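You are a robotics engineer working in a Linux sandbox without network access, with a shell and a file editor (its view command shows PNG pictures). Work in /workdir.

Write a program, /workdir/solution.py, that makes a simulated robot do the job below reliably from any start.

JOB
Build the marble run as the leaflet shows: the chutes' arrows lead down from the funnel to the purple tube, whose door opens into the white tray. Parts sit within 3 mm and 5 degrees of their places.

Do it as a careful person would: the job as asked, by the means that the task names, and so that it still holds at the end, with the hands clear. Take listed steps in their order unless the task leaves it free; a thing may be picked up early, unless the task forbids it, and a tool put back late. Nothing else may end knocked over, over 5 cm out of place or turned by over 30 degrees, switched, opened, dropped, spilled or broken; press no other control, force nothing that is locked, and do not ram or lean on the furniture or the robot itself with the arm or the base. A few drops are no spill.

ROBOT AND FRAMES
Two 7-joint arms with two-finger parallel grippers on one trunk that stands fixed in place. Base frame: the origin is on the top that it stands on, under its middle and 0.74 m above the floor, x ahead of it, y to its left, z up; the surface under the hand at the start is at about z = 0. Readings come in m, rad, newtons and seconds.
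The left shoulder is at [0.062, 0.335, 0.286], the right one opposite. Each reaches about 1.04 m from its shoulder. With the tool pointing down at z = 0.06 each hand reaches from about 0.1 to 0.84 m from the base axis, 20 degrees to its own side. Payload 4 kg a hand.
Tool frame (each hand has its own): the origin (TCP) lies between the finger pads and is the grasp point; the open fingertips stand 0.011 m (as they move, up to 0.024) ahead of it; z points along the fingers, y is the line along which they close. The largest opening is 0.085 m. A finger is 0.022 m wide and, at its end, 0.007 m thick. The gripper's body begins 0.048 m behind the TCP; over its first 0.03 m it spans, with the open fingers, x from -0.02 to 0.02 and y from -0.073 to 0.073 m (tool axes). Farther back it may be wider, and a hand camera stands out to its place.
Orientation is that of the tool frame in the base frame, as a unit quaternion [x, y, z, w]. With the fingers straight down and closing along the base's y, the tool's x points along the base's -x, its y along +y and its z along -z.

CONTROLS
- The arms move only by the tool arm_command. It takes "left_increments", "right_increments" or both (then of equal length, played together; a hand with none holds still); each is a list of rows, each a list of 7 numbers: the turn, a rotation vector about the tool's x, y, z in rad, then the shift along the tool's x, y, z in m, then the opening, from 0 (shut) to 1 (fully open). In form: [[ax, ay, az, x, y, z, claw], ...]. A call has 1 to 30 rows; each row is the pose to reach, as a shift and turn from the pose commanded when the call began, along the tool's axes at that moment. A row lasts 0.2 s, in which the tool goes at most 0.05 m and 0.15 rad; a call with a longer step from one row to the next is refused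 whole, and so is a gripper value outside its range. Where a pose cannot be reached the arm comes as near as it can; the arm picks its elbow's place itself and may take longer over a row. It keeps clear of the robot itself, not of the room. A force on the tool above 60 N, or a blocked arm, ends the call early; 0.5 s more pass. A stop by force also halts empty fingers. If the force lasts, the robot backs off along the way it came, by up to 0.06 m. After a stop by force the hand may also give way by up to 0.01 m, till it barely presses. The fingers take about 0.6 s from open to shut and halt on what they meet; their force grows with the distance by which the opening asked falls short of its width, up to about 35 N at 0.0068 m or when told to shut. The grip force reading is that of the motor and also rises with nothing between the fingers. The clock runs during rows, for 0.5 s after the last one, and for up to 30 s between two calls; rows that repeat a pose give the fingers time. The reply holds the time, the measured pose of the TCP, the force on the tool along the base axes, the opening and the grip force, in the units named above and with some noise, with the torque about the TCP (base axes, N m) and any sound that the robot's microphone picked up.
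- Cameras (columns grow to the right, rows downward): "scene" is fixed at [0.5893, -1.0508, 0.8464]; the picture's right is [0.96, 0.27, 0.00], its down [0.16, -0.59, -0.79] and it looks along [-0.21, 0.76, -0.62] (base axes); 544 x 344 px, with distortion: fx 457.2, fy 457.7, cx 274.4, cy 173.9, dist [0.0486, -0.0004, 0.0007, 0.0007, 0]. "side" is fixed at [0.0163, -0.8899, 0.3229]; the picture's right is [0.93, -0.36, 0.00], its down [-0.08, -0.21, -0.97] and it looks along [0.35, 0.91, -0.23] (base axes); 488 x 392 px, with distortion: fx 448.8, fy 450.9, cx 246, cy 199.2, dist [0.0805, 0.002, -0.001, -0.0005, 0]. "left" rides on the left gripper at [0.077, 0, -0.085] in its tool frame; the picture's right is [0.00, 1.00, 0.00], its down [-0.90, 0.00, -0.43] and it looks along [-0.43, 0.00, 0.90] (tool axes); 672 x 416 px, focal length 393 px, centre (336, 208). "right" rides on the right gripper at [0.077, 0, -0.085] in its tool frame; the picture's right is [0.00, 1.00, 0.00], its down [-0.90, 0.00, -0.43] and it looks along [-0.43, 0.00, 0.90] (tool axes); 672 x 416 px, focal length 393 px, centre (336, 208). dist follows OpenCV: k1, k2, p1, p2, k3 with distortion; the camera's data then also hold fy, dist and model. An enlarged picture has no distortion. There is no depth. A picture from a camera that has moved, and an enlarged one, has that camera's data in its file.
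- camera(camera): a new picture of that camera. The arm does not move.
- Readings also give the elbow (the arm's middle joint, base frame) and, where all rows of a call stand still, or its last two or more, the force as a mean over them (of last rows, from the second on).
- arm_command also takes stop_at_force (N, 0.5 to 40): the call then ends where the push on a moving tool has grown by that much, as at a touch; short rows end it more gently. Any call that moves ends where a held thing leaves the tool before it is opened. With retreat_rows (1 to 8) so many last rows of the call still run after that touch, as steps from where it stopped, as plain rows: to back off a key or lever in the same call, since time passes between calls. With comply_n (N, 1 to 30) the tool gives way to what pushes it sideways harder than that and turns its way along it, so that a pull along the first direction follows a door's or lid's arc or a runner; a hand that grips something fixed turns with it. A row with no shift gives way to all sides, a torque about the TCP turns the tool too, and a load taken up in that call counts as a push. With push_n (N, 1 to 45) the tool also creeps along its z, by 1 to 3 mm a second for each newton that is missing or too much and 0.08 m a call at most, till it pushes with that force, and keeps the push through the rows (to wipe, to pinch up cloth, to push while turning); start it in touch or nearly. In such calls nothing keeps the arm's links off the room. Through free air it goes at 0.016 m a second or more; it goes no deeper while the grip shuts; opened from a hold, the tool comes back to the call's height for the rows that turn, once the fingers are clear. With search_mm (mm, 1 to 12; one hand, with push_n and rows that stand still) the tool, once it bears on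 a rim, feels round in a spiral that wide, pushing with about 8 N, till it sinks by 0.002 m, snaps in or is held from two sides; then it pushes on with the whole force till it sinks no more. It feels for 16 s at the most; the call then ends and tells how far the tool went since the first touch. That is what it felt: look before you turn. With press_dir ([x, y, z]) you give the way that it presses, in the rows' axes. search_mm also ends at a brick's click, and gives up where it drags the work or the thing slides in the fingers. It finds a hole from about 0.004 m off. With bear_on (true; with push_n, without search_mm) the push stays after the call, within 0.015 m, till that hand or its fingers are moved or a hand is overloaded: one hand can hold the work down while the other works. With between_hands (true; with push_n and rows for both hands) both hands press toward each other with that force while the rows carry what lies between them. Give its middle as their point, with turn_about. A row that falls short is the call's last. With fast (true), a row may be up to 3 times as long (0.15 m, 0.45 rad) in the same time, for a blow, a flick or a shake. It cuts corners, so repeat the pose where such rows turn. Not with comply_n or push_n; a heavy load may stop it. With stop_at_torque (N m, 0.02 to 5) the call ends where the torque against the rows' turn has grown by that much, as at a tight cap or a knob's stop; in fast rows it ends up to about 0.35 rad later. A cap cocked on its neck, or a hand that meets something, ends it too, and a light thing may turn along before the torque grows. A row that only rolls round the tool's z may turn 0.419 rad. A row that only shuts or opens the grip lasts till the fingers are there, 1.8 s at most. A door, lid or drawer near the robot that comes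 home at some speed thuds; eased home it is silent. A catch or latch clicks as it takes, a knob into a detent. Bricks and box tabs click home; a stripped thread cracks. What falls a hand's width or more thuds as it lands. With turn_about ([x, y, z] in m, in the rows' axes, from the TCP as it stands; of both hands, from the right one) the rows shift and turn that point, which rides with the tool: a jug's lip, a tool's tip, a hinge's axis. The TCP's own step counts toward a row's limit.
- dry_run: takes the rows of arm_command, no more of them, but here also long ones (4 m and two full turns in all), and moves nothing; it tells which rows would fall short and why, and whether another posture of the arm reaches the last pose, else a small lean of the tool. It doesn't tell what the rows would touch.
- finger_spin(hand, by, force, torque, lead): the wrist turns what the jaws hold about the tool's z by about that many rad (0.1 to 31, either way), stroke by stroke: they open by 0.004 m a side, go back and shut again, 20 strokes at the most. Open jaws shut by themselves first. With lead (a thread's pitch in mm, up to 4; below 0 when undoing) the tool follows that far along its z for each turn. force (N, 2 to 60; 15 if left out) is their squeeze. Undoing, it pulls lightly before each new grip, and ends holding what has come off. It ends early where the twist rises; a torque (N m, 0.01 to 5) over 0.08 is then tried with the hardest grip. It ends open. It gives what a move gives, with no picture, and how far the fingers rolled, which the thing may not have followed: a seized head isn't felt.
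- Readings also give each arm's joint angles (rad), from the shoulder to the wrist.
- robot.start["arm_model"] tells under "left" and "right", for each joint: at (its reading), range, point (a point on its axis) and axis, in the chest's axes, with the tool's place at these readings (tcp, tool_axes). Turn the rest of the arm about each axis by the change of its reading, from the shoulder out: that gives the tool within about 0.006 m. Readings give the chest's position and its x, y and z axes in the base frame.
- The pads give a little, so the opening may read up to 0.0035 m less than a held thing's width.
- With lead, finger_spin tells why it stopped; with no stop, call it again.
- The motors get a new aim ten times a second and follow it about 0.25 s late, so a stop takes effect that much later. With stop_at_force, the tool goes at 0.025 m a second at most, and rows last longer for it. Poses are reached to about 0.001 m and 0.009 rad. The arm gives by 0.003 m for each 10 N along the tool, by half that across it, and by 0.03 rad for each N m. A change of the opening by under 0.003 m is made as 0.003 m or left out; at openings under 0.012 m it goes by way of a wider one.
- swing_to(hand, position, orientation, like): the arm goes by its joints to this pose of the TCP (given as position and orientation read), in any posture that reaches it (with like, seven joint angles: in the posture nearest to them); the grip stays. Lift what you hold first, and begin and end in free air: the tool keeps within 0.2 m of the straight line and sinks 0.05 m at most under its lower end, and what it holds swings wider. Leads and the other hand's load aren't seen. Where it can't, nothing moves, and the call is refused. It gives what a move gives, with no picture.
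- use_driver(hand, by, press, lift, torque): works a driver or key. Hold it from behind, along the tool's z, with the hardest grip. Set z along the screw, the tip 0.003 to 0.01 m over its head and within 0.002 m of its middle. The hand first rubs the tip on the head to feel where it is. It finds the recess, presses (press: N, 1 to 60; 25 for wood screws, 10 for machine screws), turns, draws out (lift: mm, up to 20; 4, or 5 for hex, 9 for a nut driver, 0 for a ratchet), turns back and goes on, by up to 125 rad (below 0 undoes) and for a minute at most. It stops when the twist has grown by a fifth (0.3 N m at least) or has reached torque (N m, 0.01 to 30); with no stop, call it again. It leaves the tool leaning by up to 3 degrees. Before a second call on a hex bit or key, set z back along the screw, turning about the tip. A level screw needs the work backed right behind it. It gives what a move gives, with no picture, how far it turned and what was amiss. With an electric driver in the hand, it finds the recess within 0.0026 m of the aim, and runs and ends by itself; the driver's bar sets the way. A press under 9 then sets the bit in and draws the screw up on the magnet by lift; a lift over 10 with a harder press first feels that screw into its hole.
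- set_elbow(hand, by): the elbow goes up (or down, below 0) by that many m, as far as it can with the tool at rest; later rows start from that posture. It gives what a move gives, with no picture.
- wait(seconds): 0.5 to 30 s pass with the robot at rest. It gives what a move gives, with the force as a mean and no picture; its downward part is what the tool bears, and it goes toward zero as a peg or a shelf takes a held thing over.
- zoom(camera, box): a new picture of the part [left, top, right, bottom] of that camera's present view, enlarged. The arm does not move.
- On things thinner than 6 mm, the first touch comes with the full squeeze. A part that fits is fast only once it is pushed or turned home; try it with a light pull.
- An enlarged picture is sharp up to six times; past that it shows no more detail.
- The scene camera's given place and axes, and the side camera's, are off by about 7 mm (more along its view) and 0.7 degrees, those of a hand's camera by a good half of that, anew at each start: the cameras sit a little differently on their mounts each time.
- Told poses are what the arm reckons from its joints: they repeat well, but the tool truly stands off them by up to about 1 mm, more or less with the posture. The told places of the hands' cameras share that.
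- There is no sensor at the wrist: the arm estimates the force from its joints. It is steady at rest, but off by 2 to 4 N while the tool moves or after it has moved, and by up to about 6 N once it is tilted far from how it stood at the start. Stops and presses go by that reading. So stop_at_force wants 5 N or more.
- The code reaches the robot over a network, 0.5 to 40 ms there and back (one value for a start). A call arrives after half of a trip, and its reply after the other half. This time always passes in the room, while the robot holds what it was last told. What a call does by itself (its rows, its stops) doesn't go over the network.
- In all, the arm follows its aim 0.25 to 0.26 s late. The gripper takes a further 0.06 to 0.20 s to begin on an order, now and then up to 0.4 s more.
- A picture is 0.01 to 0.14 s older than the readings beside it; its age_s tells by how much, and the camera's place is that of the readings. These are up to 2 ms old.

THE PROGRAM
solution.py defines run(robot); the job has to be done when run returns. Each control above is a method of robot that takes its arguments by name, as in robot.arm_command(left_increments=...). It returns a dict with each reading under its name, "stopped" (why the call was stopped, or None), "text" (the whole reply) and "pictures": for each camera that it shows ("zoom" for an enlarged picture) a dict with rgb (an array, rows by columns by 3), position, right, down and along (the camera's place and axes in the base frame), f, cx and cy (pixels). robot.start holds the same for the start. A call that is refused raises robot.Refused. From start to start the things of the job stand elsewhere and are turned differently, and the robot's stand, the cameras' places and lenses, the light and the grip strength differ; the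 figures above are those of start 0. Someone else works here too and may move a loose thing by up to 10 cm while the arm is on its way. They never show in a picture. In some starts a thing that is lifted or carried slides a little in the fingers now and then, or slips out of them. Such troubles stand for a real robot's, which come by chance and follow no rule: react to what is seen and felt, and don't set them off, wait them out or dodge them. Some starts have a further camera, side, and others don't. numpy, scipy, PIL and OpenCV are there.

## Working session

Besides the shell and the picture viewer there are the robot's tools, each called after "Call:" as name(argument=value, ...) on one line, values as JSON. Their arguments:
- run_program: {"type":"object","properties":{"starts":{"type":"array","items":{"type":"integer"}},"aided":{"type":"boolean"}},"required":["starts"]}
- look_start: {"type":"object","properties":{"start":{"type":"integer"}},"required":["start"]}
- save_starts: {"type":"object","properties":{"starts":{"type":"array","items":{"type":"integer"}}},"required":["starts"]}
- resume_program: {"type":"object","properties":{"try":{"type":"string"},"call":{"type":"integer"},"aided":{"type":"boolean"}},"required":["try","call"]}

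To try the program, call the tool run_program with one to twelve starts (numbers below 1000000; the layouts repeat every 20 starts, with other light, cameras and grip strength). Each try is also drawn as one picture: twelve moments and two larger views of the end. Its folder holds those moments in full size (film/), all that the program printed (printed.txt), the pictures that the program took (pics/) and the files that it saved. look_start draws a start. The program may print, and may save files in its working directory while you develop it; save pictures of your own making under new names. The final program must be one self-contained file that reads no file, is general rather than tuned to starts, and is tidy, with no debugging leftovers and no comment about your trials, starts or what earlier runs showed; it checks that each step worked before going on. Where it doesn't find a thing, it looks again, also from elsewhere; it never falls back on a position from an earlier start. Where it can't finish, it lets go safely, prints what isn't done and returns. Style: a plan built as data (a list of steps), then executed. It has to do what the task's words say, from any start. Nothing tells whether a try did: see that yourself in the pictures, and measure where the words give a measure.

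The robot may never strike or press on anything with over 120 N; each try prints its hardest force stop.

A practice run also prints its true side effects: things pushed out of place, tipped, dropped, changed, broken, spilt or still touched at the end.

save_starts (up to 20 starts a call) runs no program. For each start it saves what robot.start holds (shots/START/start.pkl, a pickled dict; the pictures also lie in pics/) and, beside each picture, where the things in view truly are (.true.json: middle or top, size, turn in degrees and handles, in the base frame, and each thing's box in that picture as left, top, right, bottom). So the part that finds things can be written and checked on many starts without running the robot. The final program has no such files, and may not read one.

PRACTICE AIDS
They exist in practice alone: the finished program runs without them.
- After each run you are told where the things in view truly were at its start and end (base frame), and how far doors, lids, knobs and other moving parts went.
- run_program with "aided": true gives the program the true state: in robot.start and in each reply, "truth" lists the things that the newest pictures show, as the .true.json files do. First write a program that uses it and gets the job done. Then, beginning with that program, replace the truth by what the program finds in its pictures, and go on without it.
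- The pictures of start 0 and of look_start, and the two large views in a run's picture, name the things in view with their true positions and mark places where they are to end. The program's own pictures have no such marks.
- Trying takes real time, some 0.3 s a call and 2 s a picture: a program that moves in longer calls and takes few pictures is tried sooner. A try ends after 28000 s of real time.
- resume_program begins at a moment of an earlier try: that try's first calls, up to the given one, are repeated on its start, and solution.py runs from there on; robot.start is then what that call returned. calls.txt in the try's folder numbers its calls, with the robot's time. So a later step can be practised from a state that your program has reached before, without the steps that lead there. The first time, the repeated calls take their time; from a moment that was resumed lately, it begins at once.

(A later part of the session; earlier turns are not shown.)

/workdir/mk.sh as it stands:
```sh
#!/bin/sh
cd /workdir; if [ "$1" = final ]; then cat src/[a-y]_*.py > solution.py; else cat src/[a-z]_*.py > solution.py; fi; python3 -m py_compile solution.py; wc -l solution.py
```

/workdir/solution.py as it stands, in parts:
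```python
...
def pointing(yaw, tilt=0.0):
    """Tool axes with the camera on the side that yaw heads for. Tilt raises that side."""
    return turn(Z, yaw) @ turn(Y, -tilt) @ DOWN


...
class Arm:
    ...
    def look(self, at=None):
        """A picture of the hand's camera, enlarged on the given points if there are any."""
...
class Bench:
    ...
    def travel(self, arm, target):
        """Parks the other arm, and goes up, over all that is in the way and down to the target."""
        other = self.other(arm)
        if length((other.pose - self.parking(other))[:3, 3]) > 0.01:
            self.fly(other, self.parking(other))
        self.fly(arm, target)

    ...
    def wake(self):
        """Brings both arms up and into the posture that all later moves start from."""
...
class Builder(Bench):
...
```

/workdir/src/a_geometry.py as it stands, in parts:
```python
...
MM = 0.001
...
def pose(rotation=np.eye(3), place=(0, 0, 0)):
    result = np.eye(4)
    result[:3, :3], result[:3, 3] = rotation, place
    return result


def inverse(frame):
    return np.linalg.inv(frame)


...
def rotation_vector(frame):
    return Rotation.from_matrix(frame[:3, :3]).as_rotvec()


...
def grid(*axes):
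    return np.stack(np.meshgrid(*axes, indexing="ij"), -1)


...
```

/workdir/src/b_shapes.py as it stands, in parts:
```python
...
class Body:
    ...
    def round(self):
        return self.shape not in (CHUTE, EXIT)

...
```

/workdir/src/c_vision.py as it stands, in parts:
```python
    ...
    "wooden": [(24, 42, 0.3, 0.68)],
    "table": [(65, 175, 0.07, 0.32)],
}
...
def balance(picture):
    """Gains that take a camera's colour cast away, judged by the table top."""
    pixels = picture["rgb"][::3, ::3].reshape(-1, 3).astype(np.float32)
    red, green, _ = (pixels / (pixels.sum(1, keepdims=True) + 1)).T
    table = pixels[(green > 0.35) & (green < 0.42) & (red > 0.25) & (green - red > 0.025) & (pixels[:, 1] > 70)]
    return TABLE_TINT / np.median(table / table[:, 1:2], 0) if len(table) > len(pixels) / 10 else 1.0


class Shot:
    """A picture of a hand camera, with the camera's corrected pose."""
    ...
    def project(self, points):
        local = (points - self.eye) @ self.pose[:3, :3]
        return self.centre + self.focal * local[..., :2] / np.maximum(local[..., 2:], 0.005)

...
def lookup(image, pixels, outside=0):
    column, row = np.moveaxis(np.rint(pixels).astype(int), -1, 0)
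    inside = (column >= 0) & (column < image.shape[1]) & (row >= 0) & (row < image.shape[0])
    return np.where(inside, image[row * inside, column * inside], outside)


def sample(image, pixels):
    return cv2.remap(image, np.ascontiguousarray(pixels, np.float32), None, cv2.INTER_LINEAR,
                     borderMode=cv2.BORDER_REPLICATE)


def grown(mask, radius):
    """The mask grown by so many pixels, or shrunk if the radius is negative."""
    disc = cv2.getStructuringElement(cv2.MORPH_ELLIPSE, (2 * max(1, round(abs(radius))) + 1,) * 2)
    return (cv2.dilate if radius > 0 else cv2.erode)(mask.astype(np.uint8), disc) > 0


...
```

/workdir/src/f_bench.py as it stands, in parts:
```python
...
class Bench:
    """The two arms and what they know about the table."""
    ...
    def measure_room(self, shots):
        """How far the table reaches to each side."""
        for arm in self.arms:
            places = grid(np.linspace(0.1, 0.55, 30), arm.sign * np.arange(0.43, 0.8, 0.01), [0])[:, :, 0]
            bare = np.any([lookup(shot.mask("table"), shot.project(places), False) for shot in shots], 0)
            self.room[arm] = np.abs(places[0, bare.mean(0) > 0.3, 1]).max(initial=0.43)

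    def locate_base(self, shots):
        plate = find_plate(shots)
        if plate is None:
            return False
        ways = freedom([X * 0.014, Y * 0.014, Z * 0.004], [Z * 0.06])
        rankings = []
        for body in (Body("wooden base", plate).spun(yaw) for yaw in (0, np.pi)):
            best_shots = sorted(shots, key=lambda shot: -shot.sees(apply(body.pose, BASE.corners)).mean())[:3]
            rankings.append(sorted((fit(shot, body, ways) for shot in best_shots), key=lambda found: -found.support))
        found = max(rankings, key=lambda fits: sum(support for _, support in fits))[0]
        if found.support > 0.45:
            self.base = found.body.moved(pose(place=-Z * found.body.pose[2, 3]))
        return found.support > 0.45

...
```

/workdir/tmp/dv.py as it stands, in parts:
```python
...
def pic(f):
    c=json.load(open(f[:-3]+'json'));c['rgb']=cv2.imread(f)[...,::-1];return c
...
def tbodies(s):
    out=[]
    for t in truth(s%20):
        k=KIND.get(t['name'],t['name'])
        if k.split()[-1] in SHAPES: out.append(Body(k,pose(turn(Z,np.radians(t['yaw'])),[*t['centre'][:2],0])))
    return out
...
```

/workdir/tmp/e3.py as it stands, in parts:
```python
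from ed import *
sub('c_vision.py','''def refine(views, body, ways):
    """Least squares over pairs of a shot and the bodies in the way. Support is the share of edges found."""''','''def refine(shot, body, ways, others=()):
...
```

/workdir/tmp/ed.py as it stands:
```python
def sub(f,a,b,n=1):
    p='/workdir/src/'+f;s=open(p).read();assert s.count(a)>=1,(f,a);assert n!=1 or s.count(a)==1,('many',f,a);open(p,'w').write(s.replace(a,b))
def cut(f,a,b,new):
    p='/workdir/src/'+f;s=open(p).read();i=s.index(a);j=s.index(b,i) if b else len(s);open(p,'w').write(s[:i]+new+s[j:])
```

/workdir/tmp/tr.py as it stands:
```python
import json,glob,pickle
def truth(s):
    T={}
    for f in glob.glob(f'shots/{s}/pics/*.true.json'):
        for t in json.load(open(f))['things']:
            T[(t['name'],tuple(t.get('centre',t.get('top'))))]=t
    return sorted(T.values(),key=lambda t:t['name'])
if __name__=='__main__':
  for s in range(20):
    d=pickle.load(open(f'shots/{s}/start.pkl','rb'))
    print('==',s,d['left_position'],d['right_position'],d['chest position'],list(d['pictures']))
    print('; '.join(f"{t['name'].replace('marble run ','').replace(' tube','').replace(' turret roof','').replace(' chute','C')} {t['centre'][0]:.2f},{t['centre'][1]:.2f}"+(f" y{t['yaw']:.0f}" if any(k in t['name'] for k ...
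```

View /workdir/tmp/a.png

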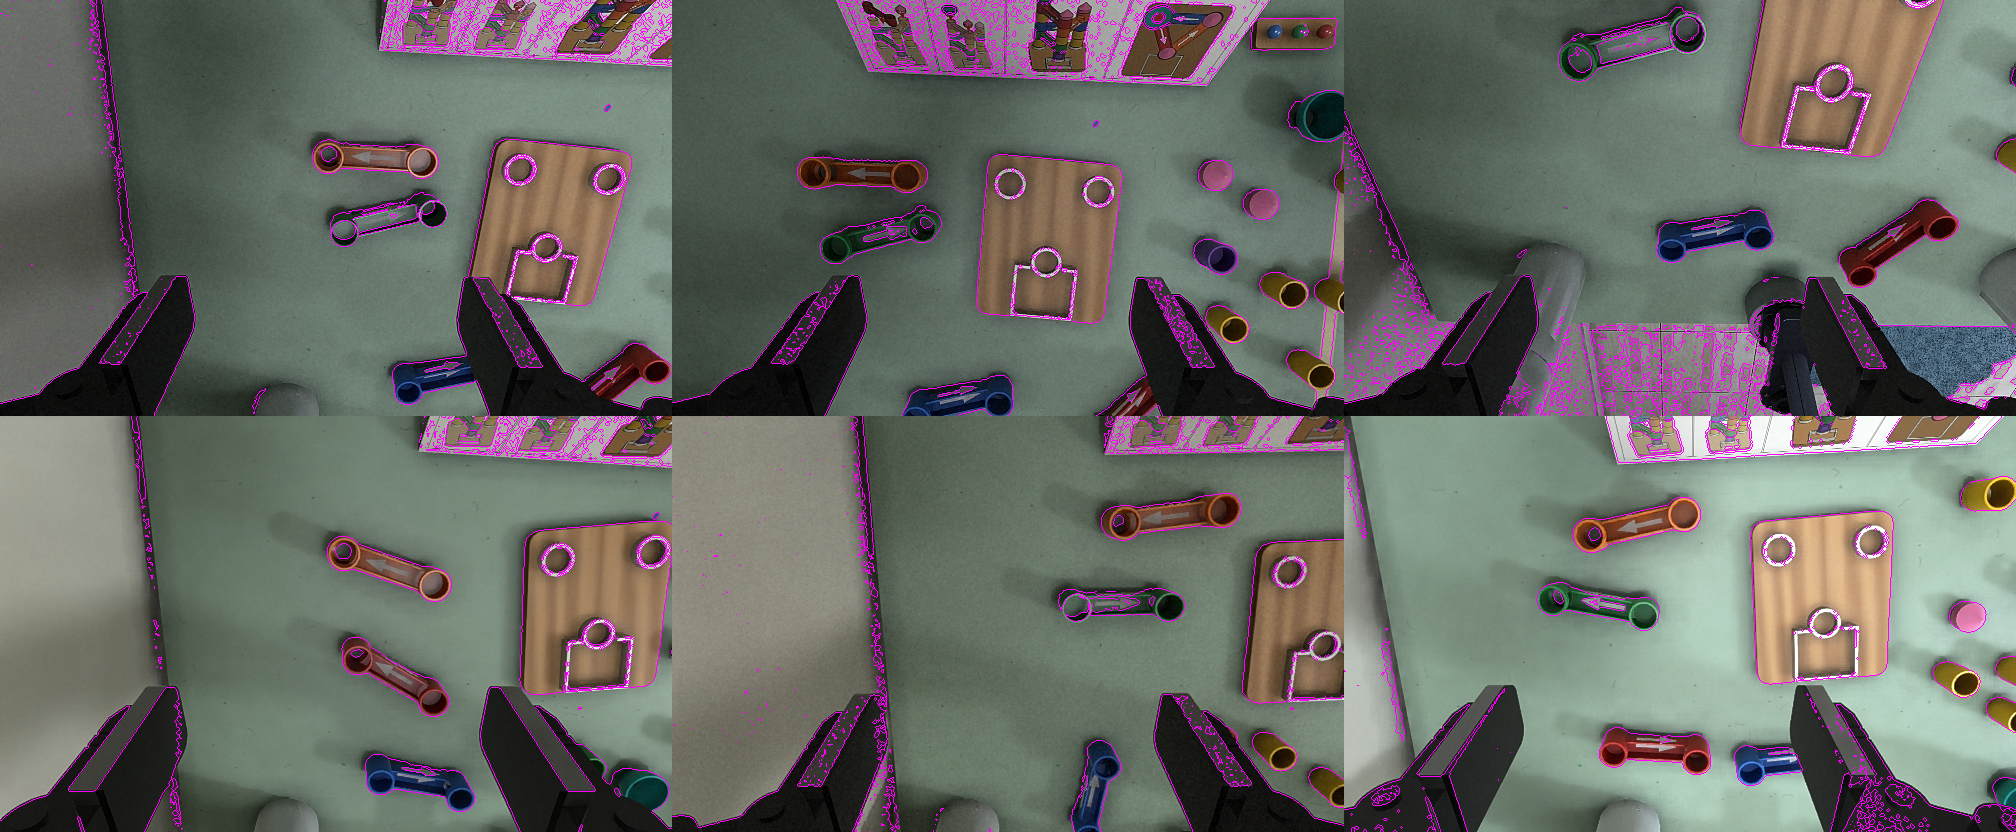

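```bash
cd /workdir; cat > tmp/e4.py <<'E'
from ed import *
sub('c_vision.py','(65, 175, 0.07, 0.32)','(85, 170, 0.1, 0.32)')
cut('f_bench.py','            places = grid(np.linspace(0.1','    def locate_base','''            places = grid(np.linspace(0.05, 0.55, 50), arm.sign * np.arange(0.43, 0.8, 0.01), [0])[:, :, 0]
            bare, seen = np.sum([[lookup(mask & shot.clear, shot.project(places))
                                  for mask in (grown(shot.mask("table"), -2), True)] for shot in shots], (0, 2))
            self.room[arm] = np.abs(places[0, bare > 5 + 0.2 * seen, 1]).max(initial=0.43)

''')
E
python3 tmp/e4.py; cat > tmp/w2.py <<'E'
from dv import *
class R: start=pickle.load(open('shots/0/start.pkl','rb'))
for s in range(10):
    shots=[]
    for n in('left','right'):
        fs=sorted(glob.glob(f'runs/006_start{s}/pics/*{n}.png'))[1:4];g=balance(pic(fs[0]));shots+=[Shot(pic(f),np.eye(4),g) for f in fs]
    b=Bench(R);b.measure_room(shots);base=[x for x in tbodies(s) if x.form=='base'][0];ok=b.locate_base(shots)
    loose=lambda sh:(sh.hsv[...,0]>65)&(sh.hsv[...,0]<175)&(sh.hsv[...,1]>.07)&(sh.hsv[...,1]<.32)
    print(s,np.array(list(b.room.values())),base.pose[1,3],ok,(b.base.pose-base.pose)[:3,3]/MM,np.degrees(rotation_vector(b.base.pose@inverse(base.pose)))[2].round(1),np.array([sh.mask('table')[grown(loose(sh),-5)].mean() for sh in shots]))
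E
python3 tmp/w2.py; ./mk.sh
```

```text
0 [0.52 0.73] -0.013 True [-6.43  2.93  0.  ] 0.4 [0.85 0.98 0.96 0.98 0.98 0.98]
1 [0.48 0.73] -0.061 True [ 3.83 -1.53  0.  ] -0.2 [0.72 0.9  0.81 0.92 0.92 0.89]
2 [0.43 0.73] -0.129 True [-0.62 -8.2   0.  ] 0.5 [0.71 0.96 0.87 1.   0.99 0.98]
3 [0.64 0.73] 0.073 True [0.11 7.77 0.  ] -0.3 [0.91 0.97 0.92 0.96 0.97 0.95]
4 [0.52 0.62] -0.02 True [ -6.92 -10.33   0.  ] -0.2 [0.85 0.99 0.95 0.98 1.   0.98]
5 [0.68 0.73] 0.147 True [-2.66 -3.01  0.  ] -0.6 [0.92 0.95 0.94 0.97 0.98 0.94]
6 [0.73 0.73] 0.2 True [0.44 0.18 0.  ] -0.1 [0.95 0.96 0.93 0.92 0.9  0.86]
7 [0.53 0.73] -0.016 True [4.22 0.78 0.  ] 0.2 [0.91 0.98 0.96 0.96 0.97 0.97]
8 [0.64 0.74] 0.025 True [ 0.22 -1.92  0.  ] -0.2 [0.91 0.95 0.94 0.95 0.95 0.92]
9 [0.58 0.73] -0.003 True [-0.21  2.37  0.  ] 0.3 [0.88 0.97 0.97 0.93 0.92 0.91]
1399 solution.py
```

```bash
cd /workdir; cat > tmp/w3.py <<'E'
from dv import *
for s in (0,1,2,8,9):
    f=sorted(glob.glob(f'runs/006_start{s}/pics/*left.png'))[1];sh=Shot(pic(f),np.eye(4),balance(pic(f)))
    o=''
    for y in np.arange(.3,.72,.03):
        P=grid(np.linspace(.3,.5,20),[y],[0])[:,0,0];h=np.median(sample(sh.hsv,sh.project(P)[None])[0],0);o+=' %.2f:%.0f/%.2f'%(y,h[0],h[1])
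    print(s,o)
E
python3 tmp/w3.py
```

```text
0  0.30:129/0.16 0.33:130/0.16 0.36:129/0.17 0.39:125/0.17 0.42:124/0.17 0.45:123/0.18 0.48:124/0.18 0.51:126/0.19 0.54:83/0.10 0.57:91/0.12 0.60:89/0.12 0.63:91/0.11 0.66:90/0.11 0.69:88/0.12
1  0.30:129/0.16 0.33:127/0.17 0.36:127/0.17 0.39:126/0.17 0.42:126/0.17 0.45:123/0.17 0.48:120/0.18 0.51:84/0.12 0.54:86/0.12 0.57:86/0.11 0.60:83/0.11 0.63:83/0.11 0.66:81/0.11 0.69:79/0.11
2  0.30:129/0.17 0.33:127/0.17 0.36:127/0.17 0.39:127/0.18 0.42:124/0.17 0.45:91/0.10 0.48:88/0.10 0.51:86/0.09 0.54:85/0.10 0.57:82/0.10 0.60:79/0.09 0.63:79/0.09 0.66:82/0.09 0.69:82/0.10
8  0.30:132/0.17 0.33:132/0.17 0.36:131/0.18 0.39:129/0.18 0.42:129/0.18 0.45:125/0.17 0.48:123/0.17 0.51:124/0.17 0.54:123/0.17 0.57:125/0.18 0.60:126/0.17 0.63:125/0.17 0.66:91/0.09 0.69:94/0.10
9  0.30:131/0.17 0.33:132/0.16 0.36:130/0.17 0.39:127/0.17 0.42:125/0.17 0.45:123/0.17 0.48:123/0.18 0.51:122/0.18 0.54:123/0.18 0.57:123/0.18 0.60:88/0.10 0.63:94/0.11 0.66:93/0.11 0.69:92/0.10
```

```bash
cd /workdir; sed -i 's/(85, 170, 0.1, 0.32)/(105, 165, 0.1, 0.32)/' src/c_vision.py; python3 tmp/w2.py | cut -c1-30; ./mk.sh
```

```text
0 [0.52 0.73] -0.013 True [-6.
1 [0.48 0.73] -0.061 True [ 3.
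2 [0.43 0.73] -0.129 True [-0.
3 [0.63 0.73] 0.073 True [0.11
4 [0.51 0.62] -0.02 True [ -6.
5 [0.68 0.73] 0.147 True [-2.6
6 [0.72 0.73] 0.2 True [0.45 0
7 [0.53 0.73] -0.016 True [4.2
8 [0.63 0.74] 0.025 True [ 0.2
9 [0.58 0.73] -0.003 True [-0.
1399 solution.py
```

Call:
run_program(starts=[0])

```text
start 0: the program ran to its end; ended at 523 s after 294 calls; force stops 0; side effects: none; picture: runs/010_start0/film.png
truly, at the start (base frame, m): marble run base middle [0.354, -0.013, 0.015], turned -96.0 degrees; purple exit tube middle [0.337, -0.223, 0.022], turned 144.0 degrees; yellow tube middle [0.283, -0.387, 0.022], turned 30.0 degrees; yellow tube middle [0.247, -0.245, 0.022], turned 3.0 degrees; yellow tube middle [0.292, -0.314, 0.022], turned 137.0 degrees; yellow tube middle [0.183, -0.36, 0.022], turned -132.0 degrees; yellow tube middle [0.429, -0.398, 0.022], turned -126.0 degrees; green chute middle [0.365, 0.195, 0.022], turned -77.0 degrees; blue chute middle [0.136, 0.105, 0.022], turned -79.0 degrees; orange chute middle [0.443, 0.214, 0.022], turned 88.0 degrees; red chute middle [0.124, -0.13, 0.022], turned -45.0 degrees; teal funnel middle [0.508, -0.338, 0.019], turned -16.0 degrees; pink turret roof middle [0.401, -0.284, 0.019], turned 21.0 degrees; pink turret roof middle [0.438, -0.223, 0.019], turned -100.0 degrees; marble run leaflet middle [0.654, -0.004, 0.133], turned -93.0 degrees; jupiter ball middle [0.421, -0.475, 0.052], turned -170.0 degrees
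truly, at the end (base frame, m): marble run base middle [0.354, -0.013, 0.015], turned -95.0 degrees; purple exit tube middle [0.329, -0.01, 0.04], turned 175.0 degrees; yellow tube middle [0.329, -0.01, 0.112], turned 71.0 degrees; yellow tube middle [0.43, 0.035, 0.04], turned 11.0 degrees; yellow tube middle [0.419, -0.074, 0.04], turned 161.0 degrees; yellow tube middle [0.43, 0.035, 0.148], turned -167.0 degrees; yellow tube middle [0.419, -0.074, 0.076], turned -86.0 degrees; green chute middle [0.38, 0.013, 0.076], turned -156.0 degrees; blue chute middle [0.424, -0.019, 0.112], turned 84.0 degrees; orange chute middle [0.374, -0.042, 0.148], turned -36.0 degrees; red chute middle [0.38, 0.013, 0.184], turned -156.0 degrees; teal funnel middle [0.429, 0.035, 0.217], turned 24.0 degrees; pink turret roof middle [0.329, -0.01, 0.217], turned 61.0 degrees; pink turret roof middle [0.419, -0.074, 0.181], turned -76.0 degrees; jupiter ball middle [0.421, -0.475, 0.052], turned -170.0 degrees; venus ball middle [0.423, -0.537, 0.038], turned 110.0 degrees
13 of 13
```

```bash
cd /workdir; grep -v '    fit\|load' runs/010_start0/log.txt | sed -n '1,2p;16,200p' | cut -c1-170
```

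```text
[33 57] cal right [ 1.81 -3.5  -0.03] [ 2.68  1.28 -0.1 ] wooden base [353.3 -12.4  13. ] yaw -95.6 lean 0.0 [np.float64(0.52), np.float64(0.7300000000000002)]
[50 87] cal left [ 3.88 -1.16 -6.02] [ 1.59 -6.1  -6.33] wooden base [354.2 -13.1  13. ] yaw -95.6 lean 0.0 [np.float64(0.52), np.float64(0.7300000000000002)]
[50 87] ===== Step(kind='purple tube', level=0, columns=('tray',))
[52 105] inspect left purple tube [ 335.8 -222.7   22. ] yaw -180.0 lean 0.0 -> ('purple tube [ 337.3 -223.2   22. ] yaw 147.8 lean 0.0', np.float64(0.84), True)
[52 105] pick left cost 0.26 yaw -32 tilt 0
[56 115] picked w 0.036
[60 119]   seat [ 0.05 -0.15 -0.08] -0.0
[63 122]     cmd [  0.36   0.07 -10.99] f [0.7 0.5 2.5]  
[64 125]     cmd [0.14 0.18 0.21] f [-2.   1.4  4.8]  
[64 125]   INSERT True [0.14 0.18 0.21]
[67 128] ===== Step(kind='yellow tube', level=0, columns=('left',))
[70 135] inspect right yellow tube [ 246.5 -244.9   22. ] yaw 0.0 lean 0.0 -> ('yellow tube [ 245.7 -244.4   22. ] yaw 0.0 lean 0.0', np.float64(0.92), True)
[70 135] pick right cost 1.02 yaw 60 tilt -12
[74 146] picked w 0.036
[78 150]   seat [-0.99  0.91  0.26] 0.0
[81 154]     cmd [ -2.01   0.04 -11.71] f [-0.7 -0.7  2.7]  
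[82 156]     cmd [-1.46  0.04 -5.17] f [ 1.4 -3.   1.2]  stopped in row 9 (right hand): the force on the tool changed by as much as was asked; the commanded pose now lies
[83 174]     text : [[1.0, 0.0, 0.0001], [0.0, 1.0, 0.0], [-0.0001, 0.0, 1.0]]
[83 174]     cmd [-1.02  0.32  0.36] f [ 0.18 -2.5   9.08] search 
[83 174]   INSERT True [-1.02  0.32  0.36]
[86 177] ===== Step(kind='yellow tube', level=0, columns=('right',))
[88 181] inspect right yellow tube [ 291.9 -313.9   22. ] yaw 0.0 lean 0.0 -> ('yellow tube [ 291.3 -313.9   22. ] yaw 0.0 lean 0.0', np.float64(0.92), True)
[88 181] pick right cost 0.91 yaw 45 tilt -12
[92 190] picked w 0.036
[96 194]   seat [0.11 0.18 0.01] -0.0
[99 198]     cmd [ -2.06  -0.66 -11.1 ] f [0.7 0.2 3.1]  
[100 200]     cmd [-1.75  0.63 -6.15] f [ 0.  -1.5  2.1]  stopped in row 8 (right hand): the force on the tool changed by as much as was asked; the commanded pose now lie
[101 203]     text stopped in row 2 (right hand): it sank and bears again, or is held from two sides; the commanded pose is now the measured one
[101 203]     cmd [-0.65  0.28  0.17] f [-1.29 -2.27  7.63] search stopped in row 2 (right hand): it sank and bears again, or is held from two sides; the commanded pose i
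[101 203]   INSERT True [-0.65  0.28  0.17]
[104 206] ===== Step(kind='green chute', level=1, columns=('left', 'tray'))
[107 212] inspect left green chute [364.  196.1  22. ] yaw -76.5 lean 0.0 -> ('green chute [365.3 195.1  22. ] yaw -76.7 lean 0.0', np.float64(0.92), True)
[107 212] pick left cost 0.56 yaw -77 tilt 0
[111 222] picked w 0.026
[115 227]   seat [ 1.11 -1.02 -0.27] 0.02
[118 230]     cmd [ -0.43   0.08 -11.41] f [0.1 0.7 0. ]  
[119 233]     cmd [ 0.32  0.33 -0.6 ] f [-0.8 -0.6  1.6]  stopped in row 12 (left hand): the force on the tool changed by as much as was asked; the commanded pose now lie
[119 233]   INSERT True [ 0.32  0.33 -0.6 ]
[122 236] ===== Step(kind='yellow tube', level=1, columns=('right',))
[126 246] inspect right yellow tube [ 429.1 -397.8   22. ] yaw 0.0 lean 0.0 -> ('yellow tube [ 429.4 -397.7   22. ] yaw 0.0 lean 0.0', np.float64(0.93), True)
[126 246] pick right cost 1.12 yaw 75 tilt 0
[130 255] picked w 0.036
[134 260]   seat [-1.51  0.72  0.26] -0.0
[137 263]     cmd [ -0.08  -0.16 -11.93] f [ 0.4 -0.9  0.1]  
[138 267]     cmd [ 0.16 -0.35  0.16] f [ 2.  -1.1  1.9]  stopped in row 12 (right hand): the force on the tool changed by as much as was asked; the commanded pose now li
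[138 267]   INSERT True [ 0.16 -0.35  0.16]
[141 270] ===== Step(kind='blue chute', level=2, columns=('right', 'left'))
[143 272] inspect right blue chute [133.9 105.5  22. ] yaw -78.6 lean 0.0 -> ('blue chute [135.3 104.8  22. ] yaw -79.2 lean 0.0', np.float64(0.92), True)
[143 272] pick right cost 0.51 yaw 101 tilt 0
[147 281] picked w 0.026
[153 291]   seat [ 0.36  1.2  -0.51] -0.17
[156 295]     cmd [  0.1    0.36 -11.11] f [-0.3  1.2  1.8]  
[157 298]     cmd [-0.53 -0.2  -0.91] f [ 0.6 -1.3  1.2]  stopped in row 11 (right hand): the force on the tool changed by as much as was asked; the commanded pose now li
[157 298]   INSERT True [-0.53 -0.2  -0.91]
[160 300] ===== Step(kind='yellow tube', level=2, columns=('tray',))
[162 304] inspect right yellow tube [ 282.5 -386.7   22. ] yaw 0.0 lean 0.0 -> ('yellow tube [ 283.1 -386.2   22. ] yaw 0.0 lean 0.0', np.float64(0.9), True)
[162 304] pick right cost 1.26 yaw 60 tilt -12
[167 319] picked w 0.036
[171 324]   seat [-2.14 -0.3  -0.23] 0.0
[174 327]     cmd [ -2.81   0.59 -10.58] f [-1.2  0.5  1.7]  
[175 330]     cmd [ 0.16  0.17 -0.38] f [-0.5  1.9  1.3]  stopped in row 11 (right hand): the force on the tool changed by as much as was asked; the commanded pose now li
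[175 330]   INSERT True [ 0.16  0.17 -0.38]
[178 333] ===== Step(kind='orange chute', level=3, columns=('tray', 'right'))
[182 341] inspect left orange chute [442.3 213.5  22. ] yaw 87.9 lean 0.0 -> ('orange chute [442.8 213.2  22. ] yaw 87.6 lean 0.0', np.float64(0.89), True)
[182 341] pick left cost 0.45 yaw 88 tilt 0
[186 350] picked w 0.026
[190 356]   seat [-1.41  0.3  -0.57] 0.08
[193 360]     cmd [  1.09  -0.93 -11.12] f [0.6 0.3 0. ]  
[194 363]     cmd [ 0.14 -0.21 -1.43] f [-0.4  0.4  0.7]  stopped in row 12 (left hand): the force on the tool changed by as much as was asked; the commanded pose now lie
[194 363]   INSERT True [ 0.14 -0.21 -1.43]
[197 366] ===== Step(kind='yellow tube', level=3, columns=('left',))
[200 372] inspect right yellow tube [ 183.  -359.1   22. ] yaw 0.0 lean 0.0 -> ('yellow tube [ 182.8 -359.5   22. ] yaw 0.0 lean 0.0', np.float64(0.91), True)
[200 372] pick right cost 1.63 yaw 0 tilt -36
[204 381] picked w 0.036
[208 386]   seat [ 0.01  0.91 -0.61] -0.0
[211 389]     cmd [-6.27 -0.43 -9.01] f [ 1.2 -0.9  2.5]  
[212 392]     cmd [-0.84  0.1  -0.59] f [1.4 1.3 4. ]  stopped in row 11 (right hand): the force on the tool changed by as much as was asked; the commanded pose now lies 
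[212 392]   INSERT True [-0.84  0.1  -0.59]
[215 395] ===== Step(kind='pink roof', level=4, columns=('right',))
[218 399] inspect right pink roof [ 438.2 -223.1   19. ] yaw 0.0 lean 0.0 -> ('pink roof [ 437.8 -222.5   19. ] yaw 0.0 lean 0.0', np.float64(0.97), True)
[218 399] pick right cost 0.22 yaw -75 tilt 0
[222 409] picked w 0.0356
[226 413]   seat [ 1.03  0.07 -0.5 ] -0.0
[229 416]     cmd [ -0.09  -0.36 -11.23] f [-0.9 -0.9  2. ]  
[230 419]     cmd [ 0.09 -0.8   0.57] f [-0.6 -1.1  3.5]  
[230 419]   INSERT True [ 0.09 -0.8   0.57]
[233 422] ===== Step(kind='red chute', level=4, columns=('left', 'tray'))
[238 432] inspect left red chute [ 125.3 -129.8   22. ] yaw -45.3 lean 0.0 -> ('red chute [ 124.3 -130.5   22. ] yaw -45.5 lean 0.0', np.float64(0.91), True)
[238 432] pick left cost 0.70 yaw -45 tilt 0
[243 442] picked w 0.026
[249 450]   seat [ 0.99 -1.29 -0.23] -0.22
[252 453]     cmd [  0.05   0.35 -10.87] f [-0.8 -0.7  0.7]  
[253 456]     cmd [-0.01 -0.18 -0.57] f [-0.7 -0.8  4.4]  
[253 456]   INSERT True [-0.01 -0.18 -0.57]
[256 459] ===== Step(kind='pink roof', level=5, columns=('tray',))
[260 468] inspect right pink roof [ 401.1 -283.2   19. ] yaw 0.0 lean 0.0 -> ('pink roof [ 401.1 -283.2   19. ] yaw 0.0 lean 0.0', np.float64(0.95), True)
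[260 468] pick right cost 0.40 yaw 45 tilt 0
[264 477] picked w 0.0356
[268 482]   seat [-0.17  1.08  0.2 ] 0.0
[271 485]     cmd [ -0.24  -0.04 -11.33] f [ 1.4 -1.2  0.4]  
[272 488]     cmd [-0.    0.3   0.87] f [0.8 0.2 3.5]  
[272 488]   INSERT True [-0.    0.3   0.87]
[275 491] ===== Step(kind='teal funnel', level=5, columns=('left',))
[277 495] inspect right teal funnel [ 508.  -336.8   19. ] yaw 0.0 lean 0.0 -> ('teal funnel [ 507.9 -337.3   19. ] yaw 0.0 lean 0.0', np.float64(0.97), True)
[277 495] pick right cost 0.14 yaw 0 tilt 0
[281 504] picked w 0.056
[285 509]   seat [-0.77  1.26 -0.19] -0.0
[288 512]     cmd [ -0.38   0.24 -10.07] f [0.2 0.1 0. ]  
[289 515]     cmd [-0.05  0.07 -1.07] f [ 0.8 -0.3  4.1]  
[289 515]   INSERT True [-0.05  0.07 -1.07]
[294 523] END real 547 cpu 45 pics 81
```

View /workdir/runs/010_start0/film.png

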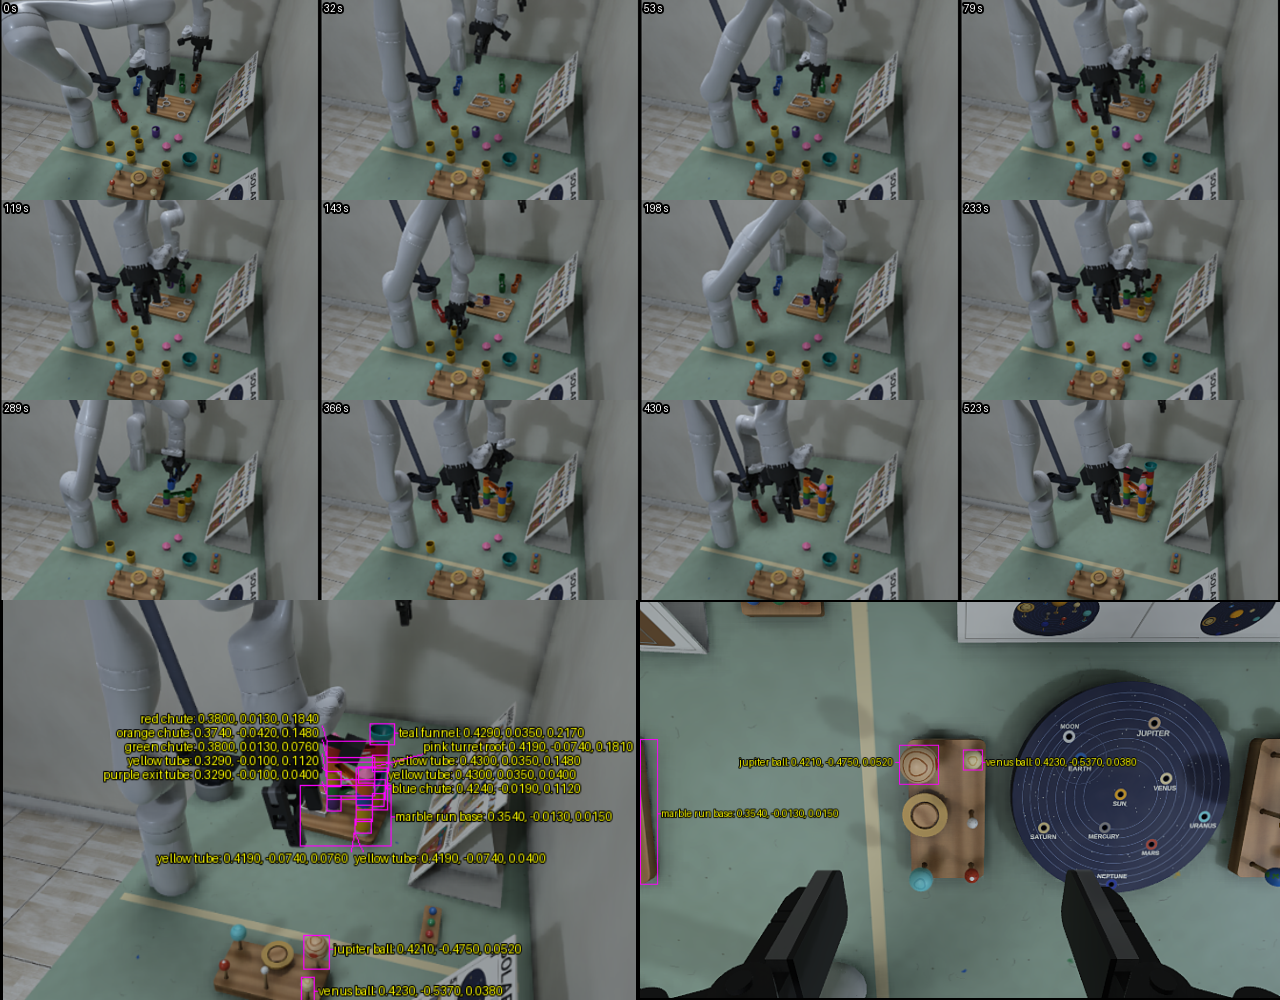

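```bash
cd /workdir; ls runs/010_start0 runs/010_start0/film; cp solution.py tmp/v1.py; awk '/^\[(5[3-9]|6[0-9]|7[0-9]|8[0-9]|9[0-9]|10[0-4]) /' runs/010_start0/log.txt | grep 'fit\|load\|====' | cut -c1-130
cat > dev/leaf.py <<'E'
def run(robot):
    t=[t for t in robot.start['truth'] if t['name']=='marble run base'][0];c=robot.start['pictures']['scene']
    b=Builder(robot);b.wake();A=b.arms[1]
    b.travel(A,pose(pointing(0,1.15),(.42,t['centre'][1]-.05 if t['centre'][1]<.08 else .03,.42)));A.look()
E
cat src/[a-g]_*.py dev/leaf.py > solution.py
```

```text
runs/010_start0:
calls.txt
film
film.png
log.txt
pics
printed.txt
solution.py

runs/010_start0/film:
00_0s.png
01_32s.png
02_53s.png
03_79s.png
04_119s.png
05_143s.png
06_198s.png
07_233s.png
08_289s.png
09_366s.png
10_430s.png
11_523s.png
[58 117]     fit purple tube d(tool) [ 0.48 -0.32  0.63] r [-0.01  0.86  3.8 ] sup 0.89
[58 117]     fit purple tube d(tool) [ 0.26 -0.33  0.57] r [-0.01  0.24  3.77] sup 0.86
[58 117]   load [ 0.07 -0.09 40.47] [-0.13 -0.04]
[58 117]     fit wooden socket d(tool) [-0.01  0.16  0.  ] r [ 0.  0. -0.] sup 0.76
[60 119]     fit purple tube d(tool) [0.23 0.03 0.01] r [0.   0.6  0.22] sup 0.89
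[60 119]     fit purple tube d(tool) [ 0.1   0.02 -0.06] r [0.   0.2  0.19] sup 0.89
[60 119]   load [ 0.17 -0.07 40.4 ] [-0.33 -0.04]
[60 119]     fit wooden socket d(tool) [ 0.21  0.12 -0.  ] r [-0. -0. -0.] sup 0.77
[62 121]     fit purple tube d(tool) [0.2  0.   0.05] r [-0.    0.46  0.08] sup 0.86
[62 121]     fit purple tube d(tool) [ 0.08  0.01 -0.02] r [0.   0.08 0.1 ] sup 0.86
[62 121]   load [ 0.25 -0.07 40.39] [-0.41 -0.04]
[67 128]     fit purple tube d(tool) [ 0.45 -0.21  0.56] r [ 0.6   1.34 -0.02] sup 0.87
[67 128]     fit wooden base d(tool) [ 0.07  0.15 -0.  ] r [-0.   -0.   -0.06] sup 0.83
[67 128] ===== Step(kind='yellow tube', level=0, columns=('left',))
[76 149]     fit yellow tube d(tool) [-0.74 -1.12  1.75] r [-0.    1.54 -0.  ] sup 0.78
[76 149]     fit yellow tube d(tool) [-0.22 -1.18 -0.16] r [0.   0.38 0.  ] sup 0.80
[76 149]   load [ 6.25  0.09 38.74] [-12.22   0.  ]
[76 149]     fit wooden socket d(tool) [ 0.2  -1.14 -0.04] r [-0. -0. -0.] sup 0.75
[78 150]     fit yellow tube d(tool) [-0.57 -0.08  2.04] r [-0.    1.29  0.  ] sup 0.78
[78 150]     fit yellow tube d(tool) [-0.1  -0.03  0.07] r [ 0.   -0.05  0.  ] sup 0.82
[78 150]   load [ 6.16  0.07 38.82] [-12.17   0.  ]
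[78 150]     fit wooden socket d(tool) [ 0.47 -1.32 -0.1 ] r [-0.  0. -0.] sup 0.76
[80 152]     fit yellow tube d(tool) [-0.32  0.1   1.75] r [-0.    1.25 -0.  ] sup 0.80
[80 152]     fit yellow tube d(tool) [ 0.07 -0.01 -0.08] r [0.   0.03 0.  ] sup 0.84
[80 152]   load [ 6.23  0.06 38.74] [-12.2   0. ]
[86 177]     fit yellow tube d(tool) [ 1.26 -0.    4.32] r [ 0.05  3.5  -0.01] sup 0.90
[86 177]     fit wooden base d(tool) [ 0.71 -1.44 -0.16] r [-0.01  0.   -0.06] sup 0.67
[86 177] ===== Step(kind='yellow tube', level=0, columns=('right',))
[94 192]     fit yellow tube d(tool) [-0.77 -0.97  1.8 ] r [-0.    1.79 -0.  ] sup 0.78
[94 192]     fit yellow tube d(tool) [-0.23 -0.98 -0.2 ] r [0.   0.38 0.  ] sup 0.89
[94 192]   load [ 6.34  0.26 39.09] [-12.55  -0.41]
[94 192]     fit wooden socket d(tool) [ 0.02  0.07 -0.  ] r [-0. -0. -0.] sup 0.74
[96 194]     fit yellow tube d(tool) [-0.57 -0.14  2.07] r [-0.    1.41 -0.  ] sup 0.77
[96 194]     fit yellow tube d(tool) [-0.08 -0.02  0.12] r [-0.    0.09 -0.  ] sup 0.86
[96 194]   load [ 6.26  0.24 39.21] [-12.64  -0.41]
[96 194]     fit wooden socket d(tool) [ 0.37  0.06 -0.08] r [-0. -0. -0.] sup 0.76
[98 196]     fit yellow tube d(tool) [-0.39 -0.07  1.9 ] r [-0.    1.44 -0.  ] sup 0.75
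[98 196]     fit yellow tube d(tool) [ 0.1  -0.    0.07] r [-0.    0.34 -0.  ] sup 0.85
[98 196]   load [ 6.36  0.24 39.29] [-12.97  -0.41]
[104 206]     fit yellow tube d(tool) [0.59 0.23 4.55] r [-0.2   2.85  0.02] sup 0.89
[104 206]     fit wooden base d(tool) [ 0.03  0.04 -0.01] r [-0.   -0.   -0.01] sup 0.86
[104 206] ===== Step(kind='green chute', level=1, columns=('left', 'tray'))
```

```bash
cd /workdir; cat > tmp/lf.py <<'E'
from dv import *
ims=[]
for s in range(20):
    d=pickle.load(open(f'shots/{s}/start.pkl','rb'));print(s,list(d['pictures']),[ (t['centre'],t['yaw']) for t in truth(s) if 'leaflet' in t['name']])
E
python3 tmp/lf.py | sed -n '7p;11,20p'
```

```text
6 ['scene', 'right', 'left', 'side'] [([0.666, 0.272, 0.133], -95.0)]
10 ['scene', 'right', 'left', 'side'] []
11 ['scene', 'right', 'left', 'side'] [([0.648, 0.219, 0.133], -93.0)]
12 ['scene', 'right', 'left', 'side'] [([0.557, 0.052, 0.133], -89.0)]
13 ['scene', 'right', 'left', 'side'] []
14 ['scene', 'right', 'left', 'side'] [([0.624, 0.08, 0.133], -92.0)]
15 ['scene', 'right', 'left', 'side'] [([0.582, 0.131, 0.133], -91.0)]
16 ['scene', 'right', 'left', 'side'] [([0.657, 0.184, 0.133], -92.0)]
17 ['scene', 'right', 'left', 'side'] []
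18 ['scene', 'right', 'left', 'side'] [([0.633, 0.018, 0.133], -88.0)]
19 ['scene', 'right', 'left', 'side'] [([0.658, 0.01, 0.133], -95.0)]
```

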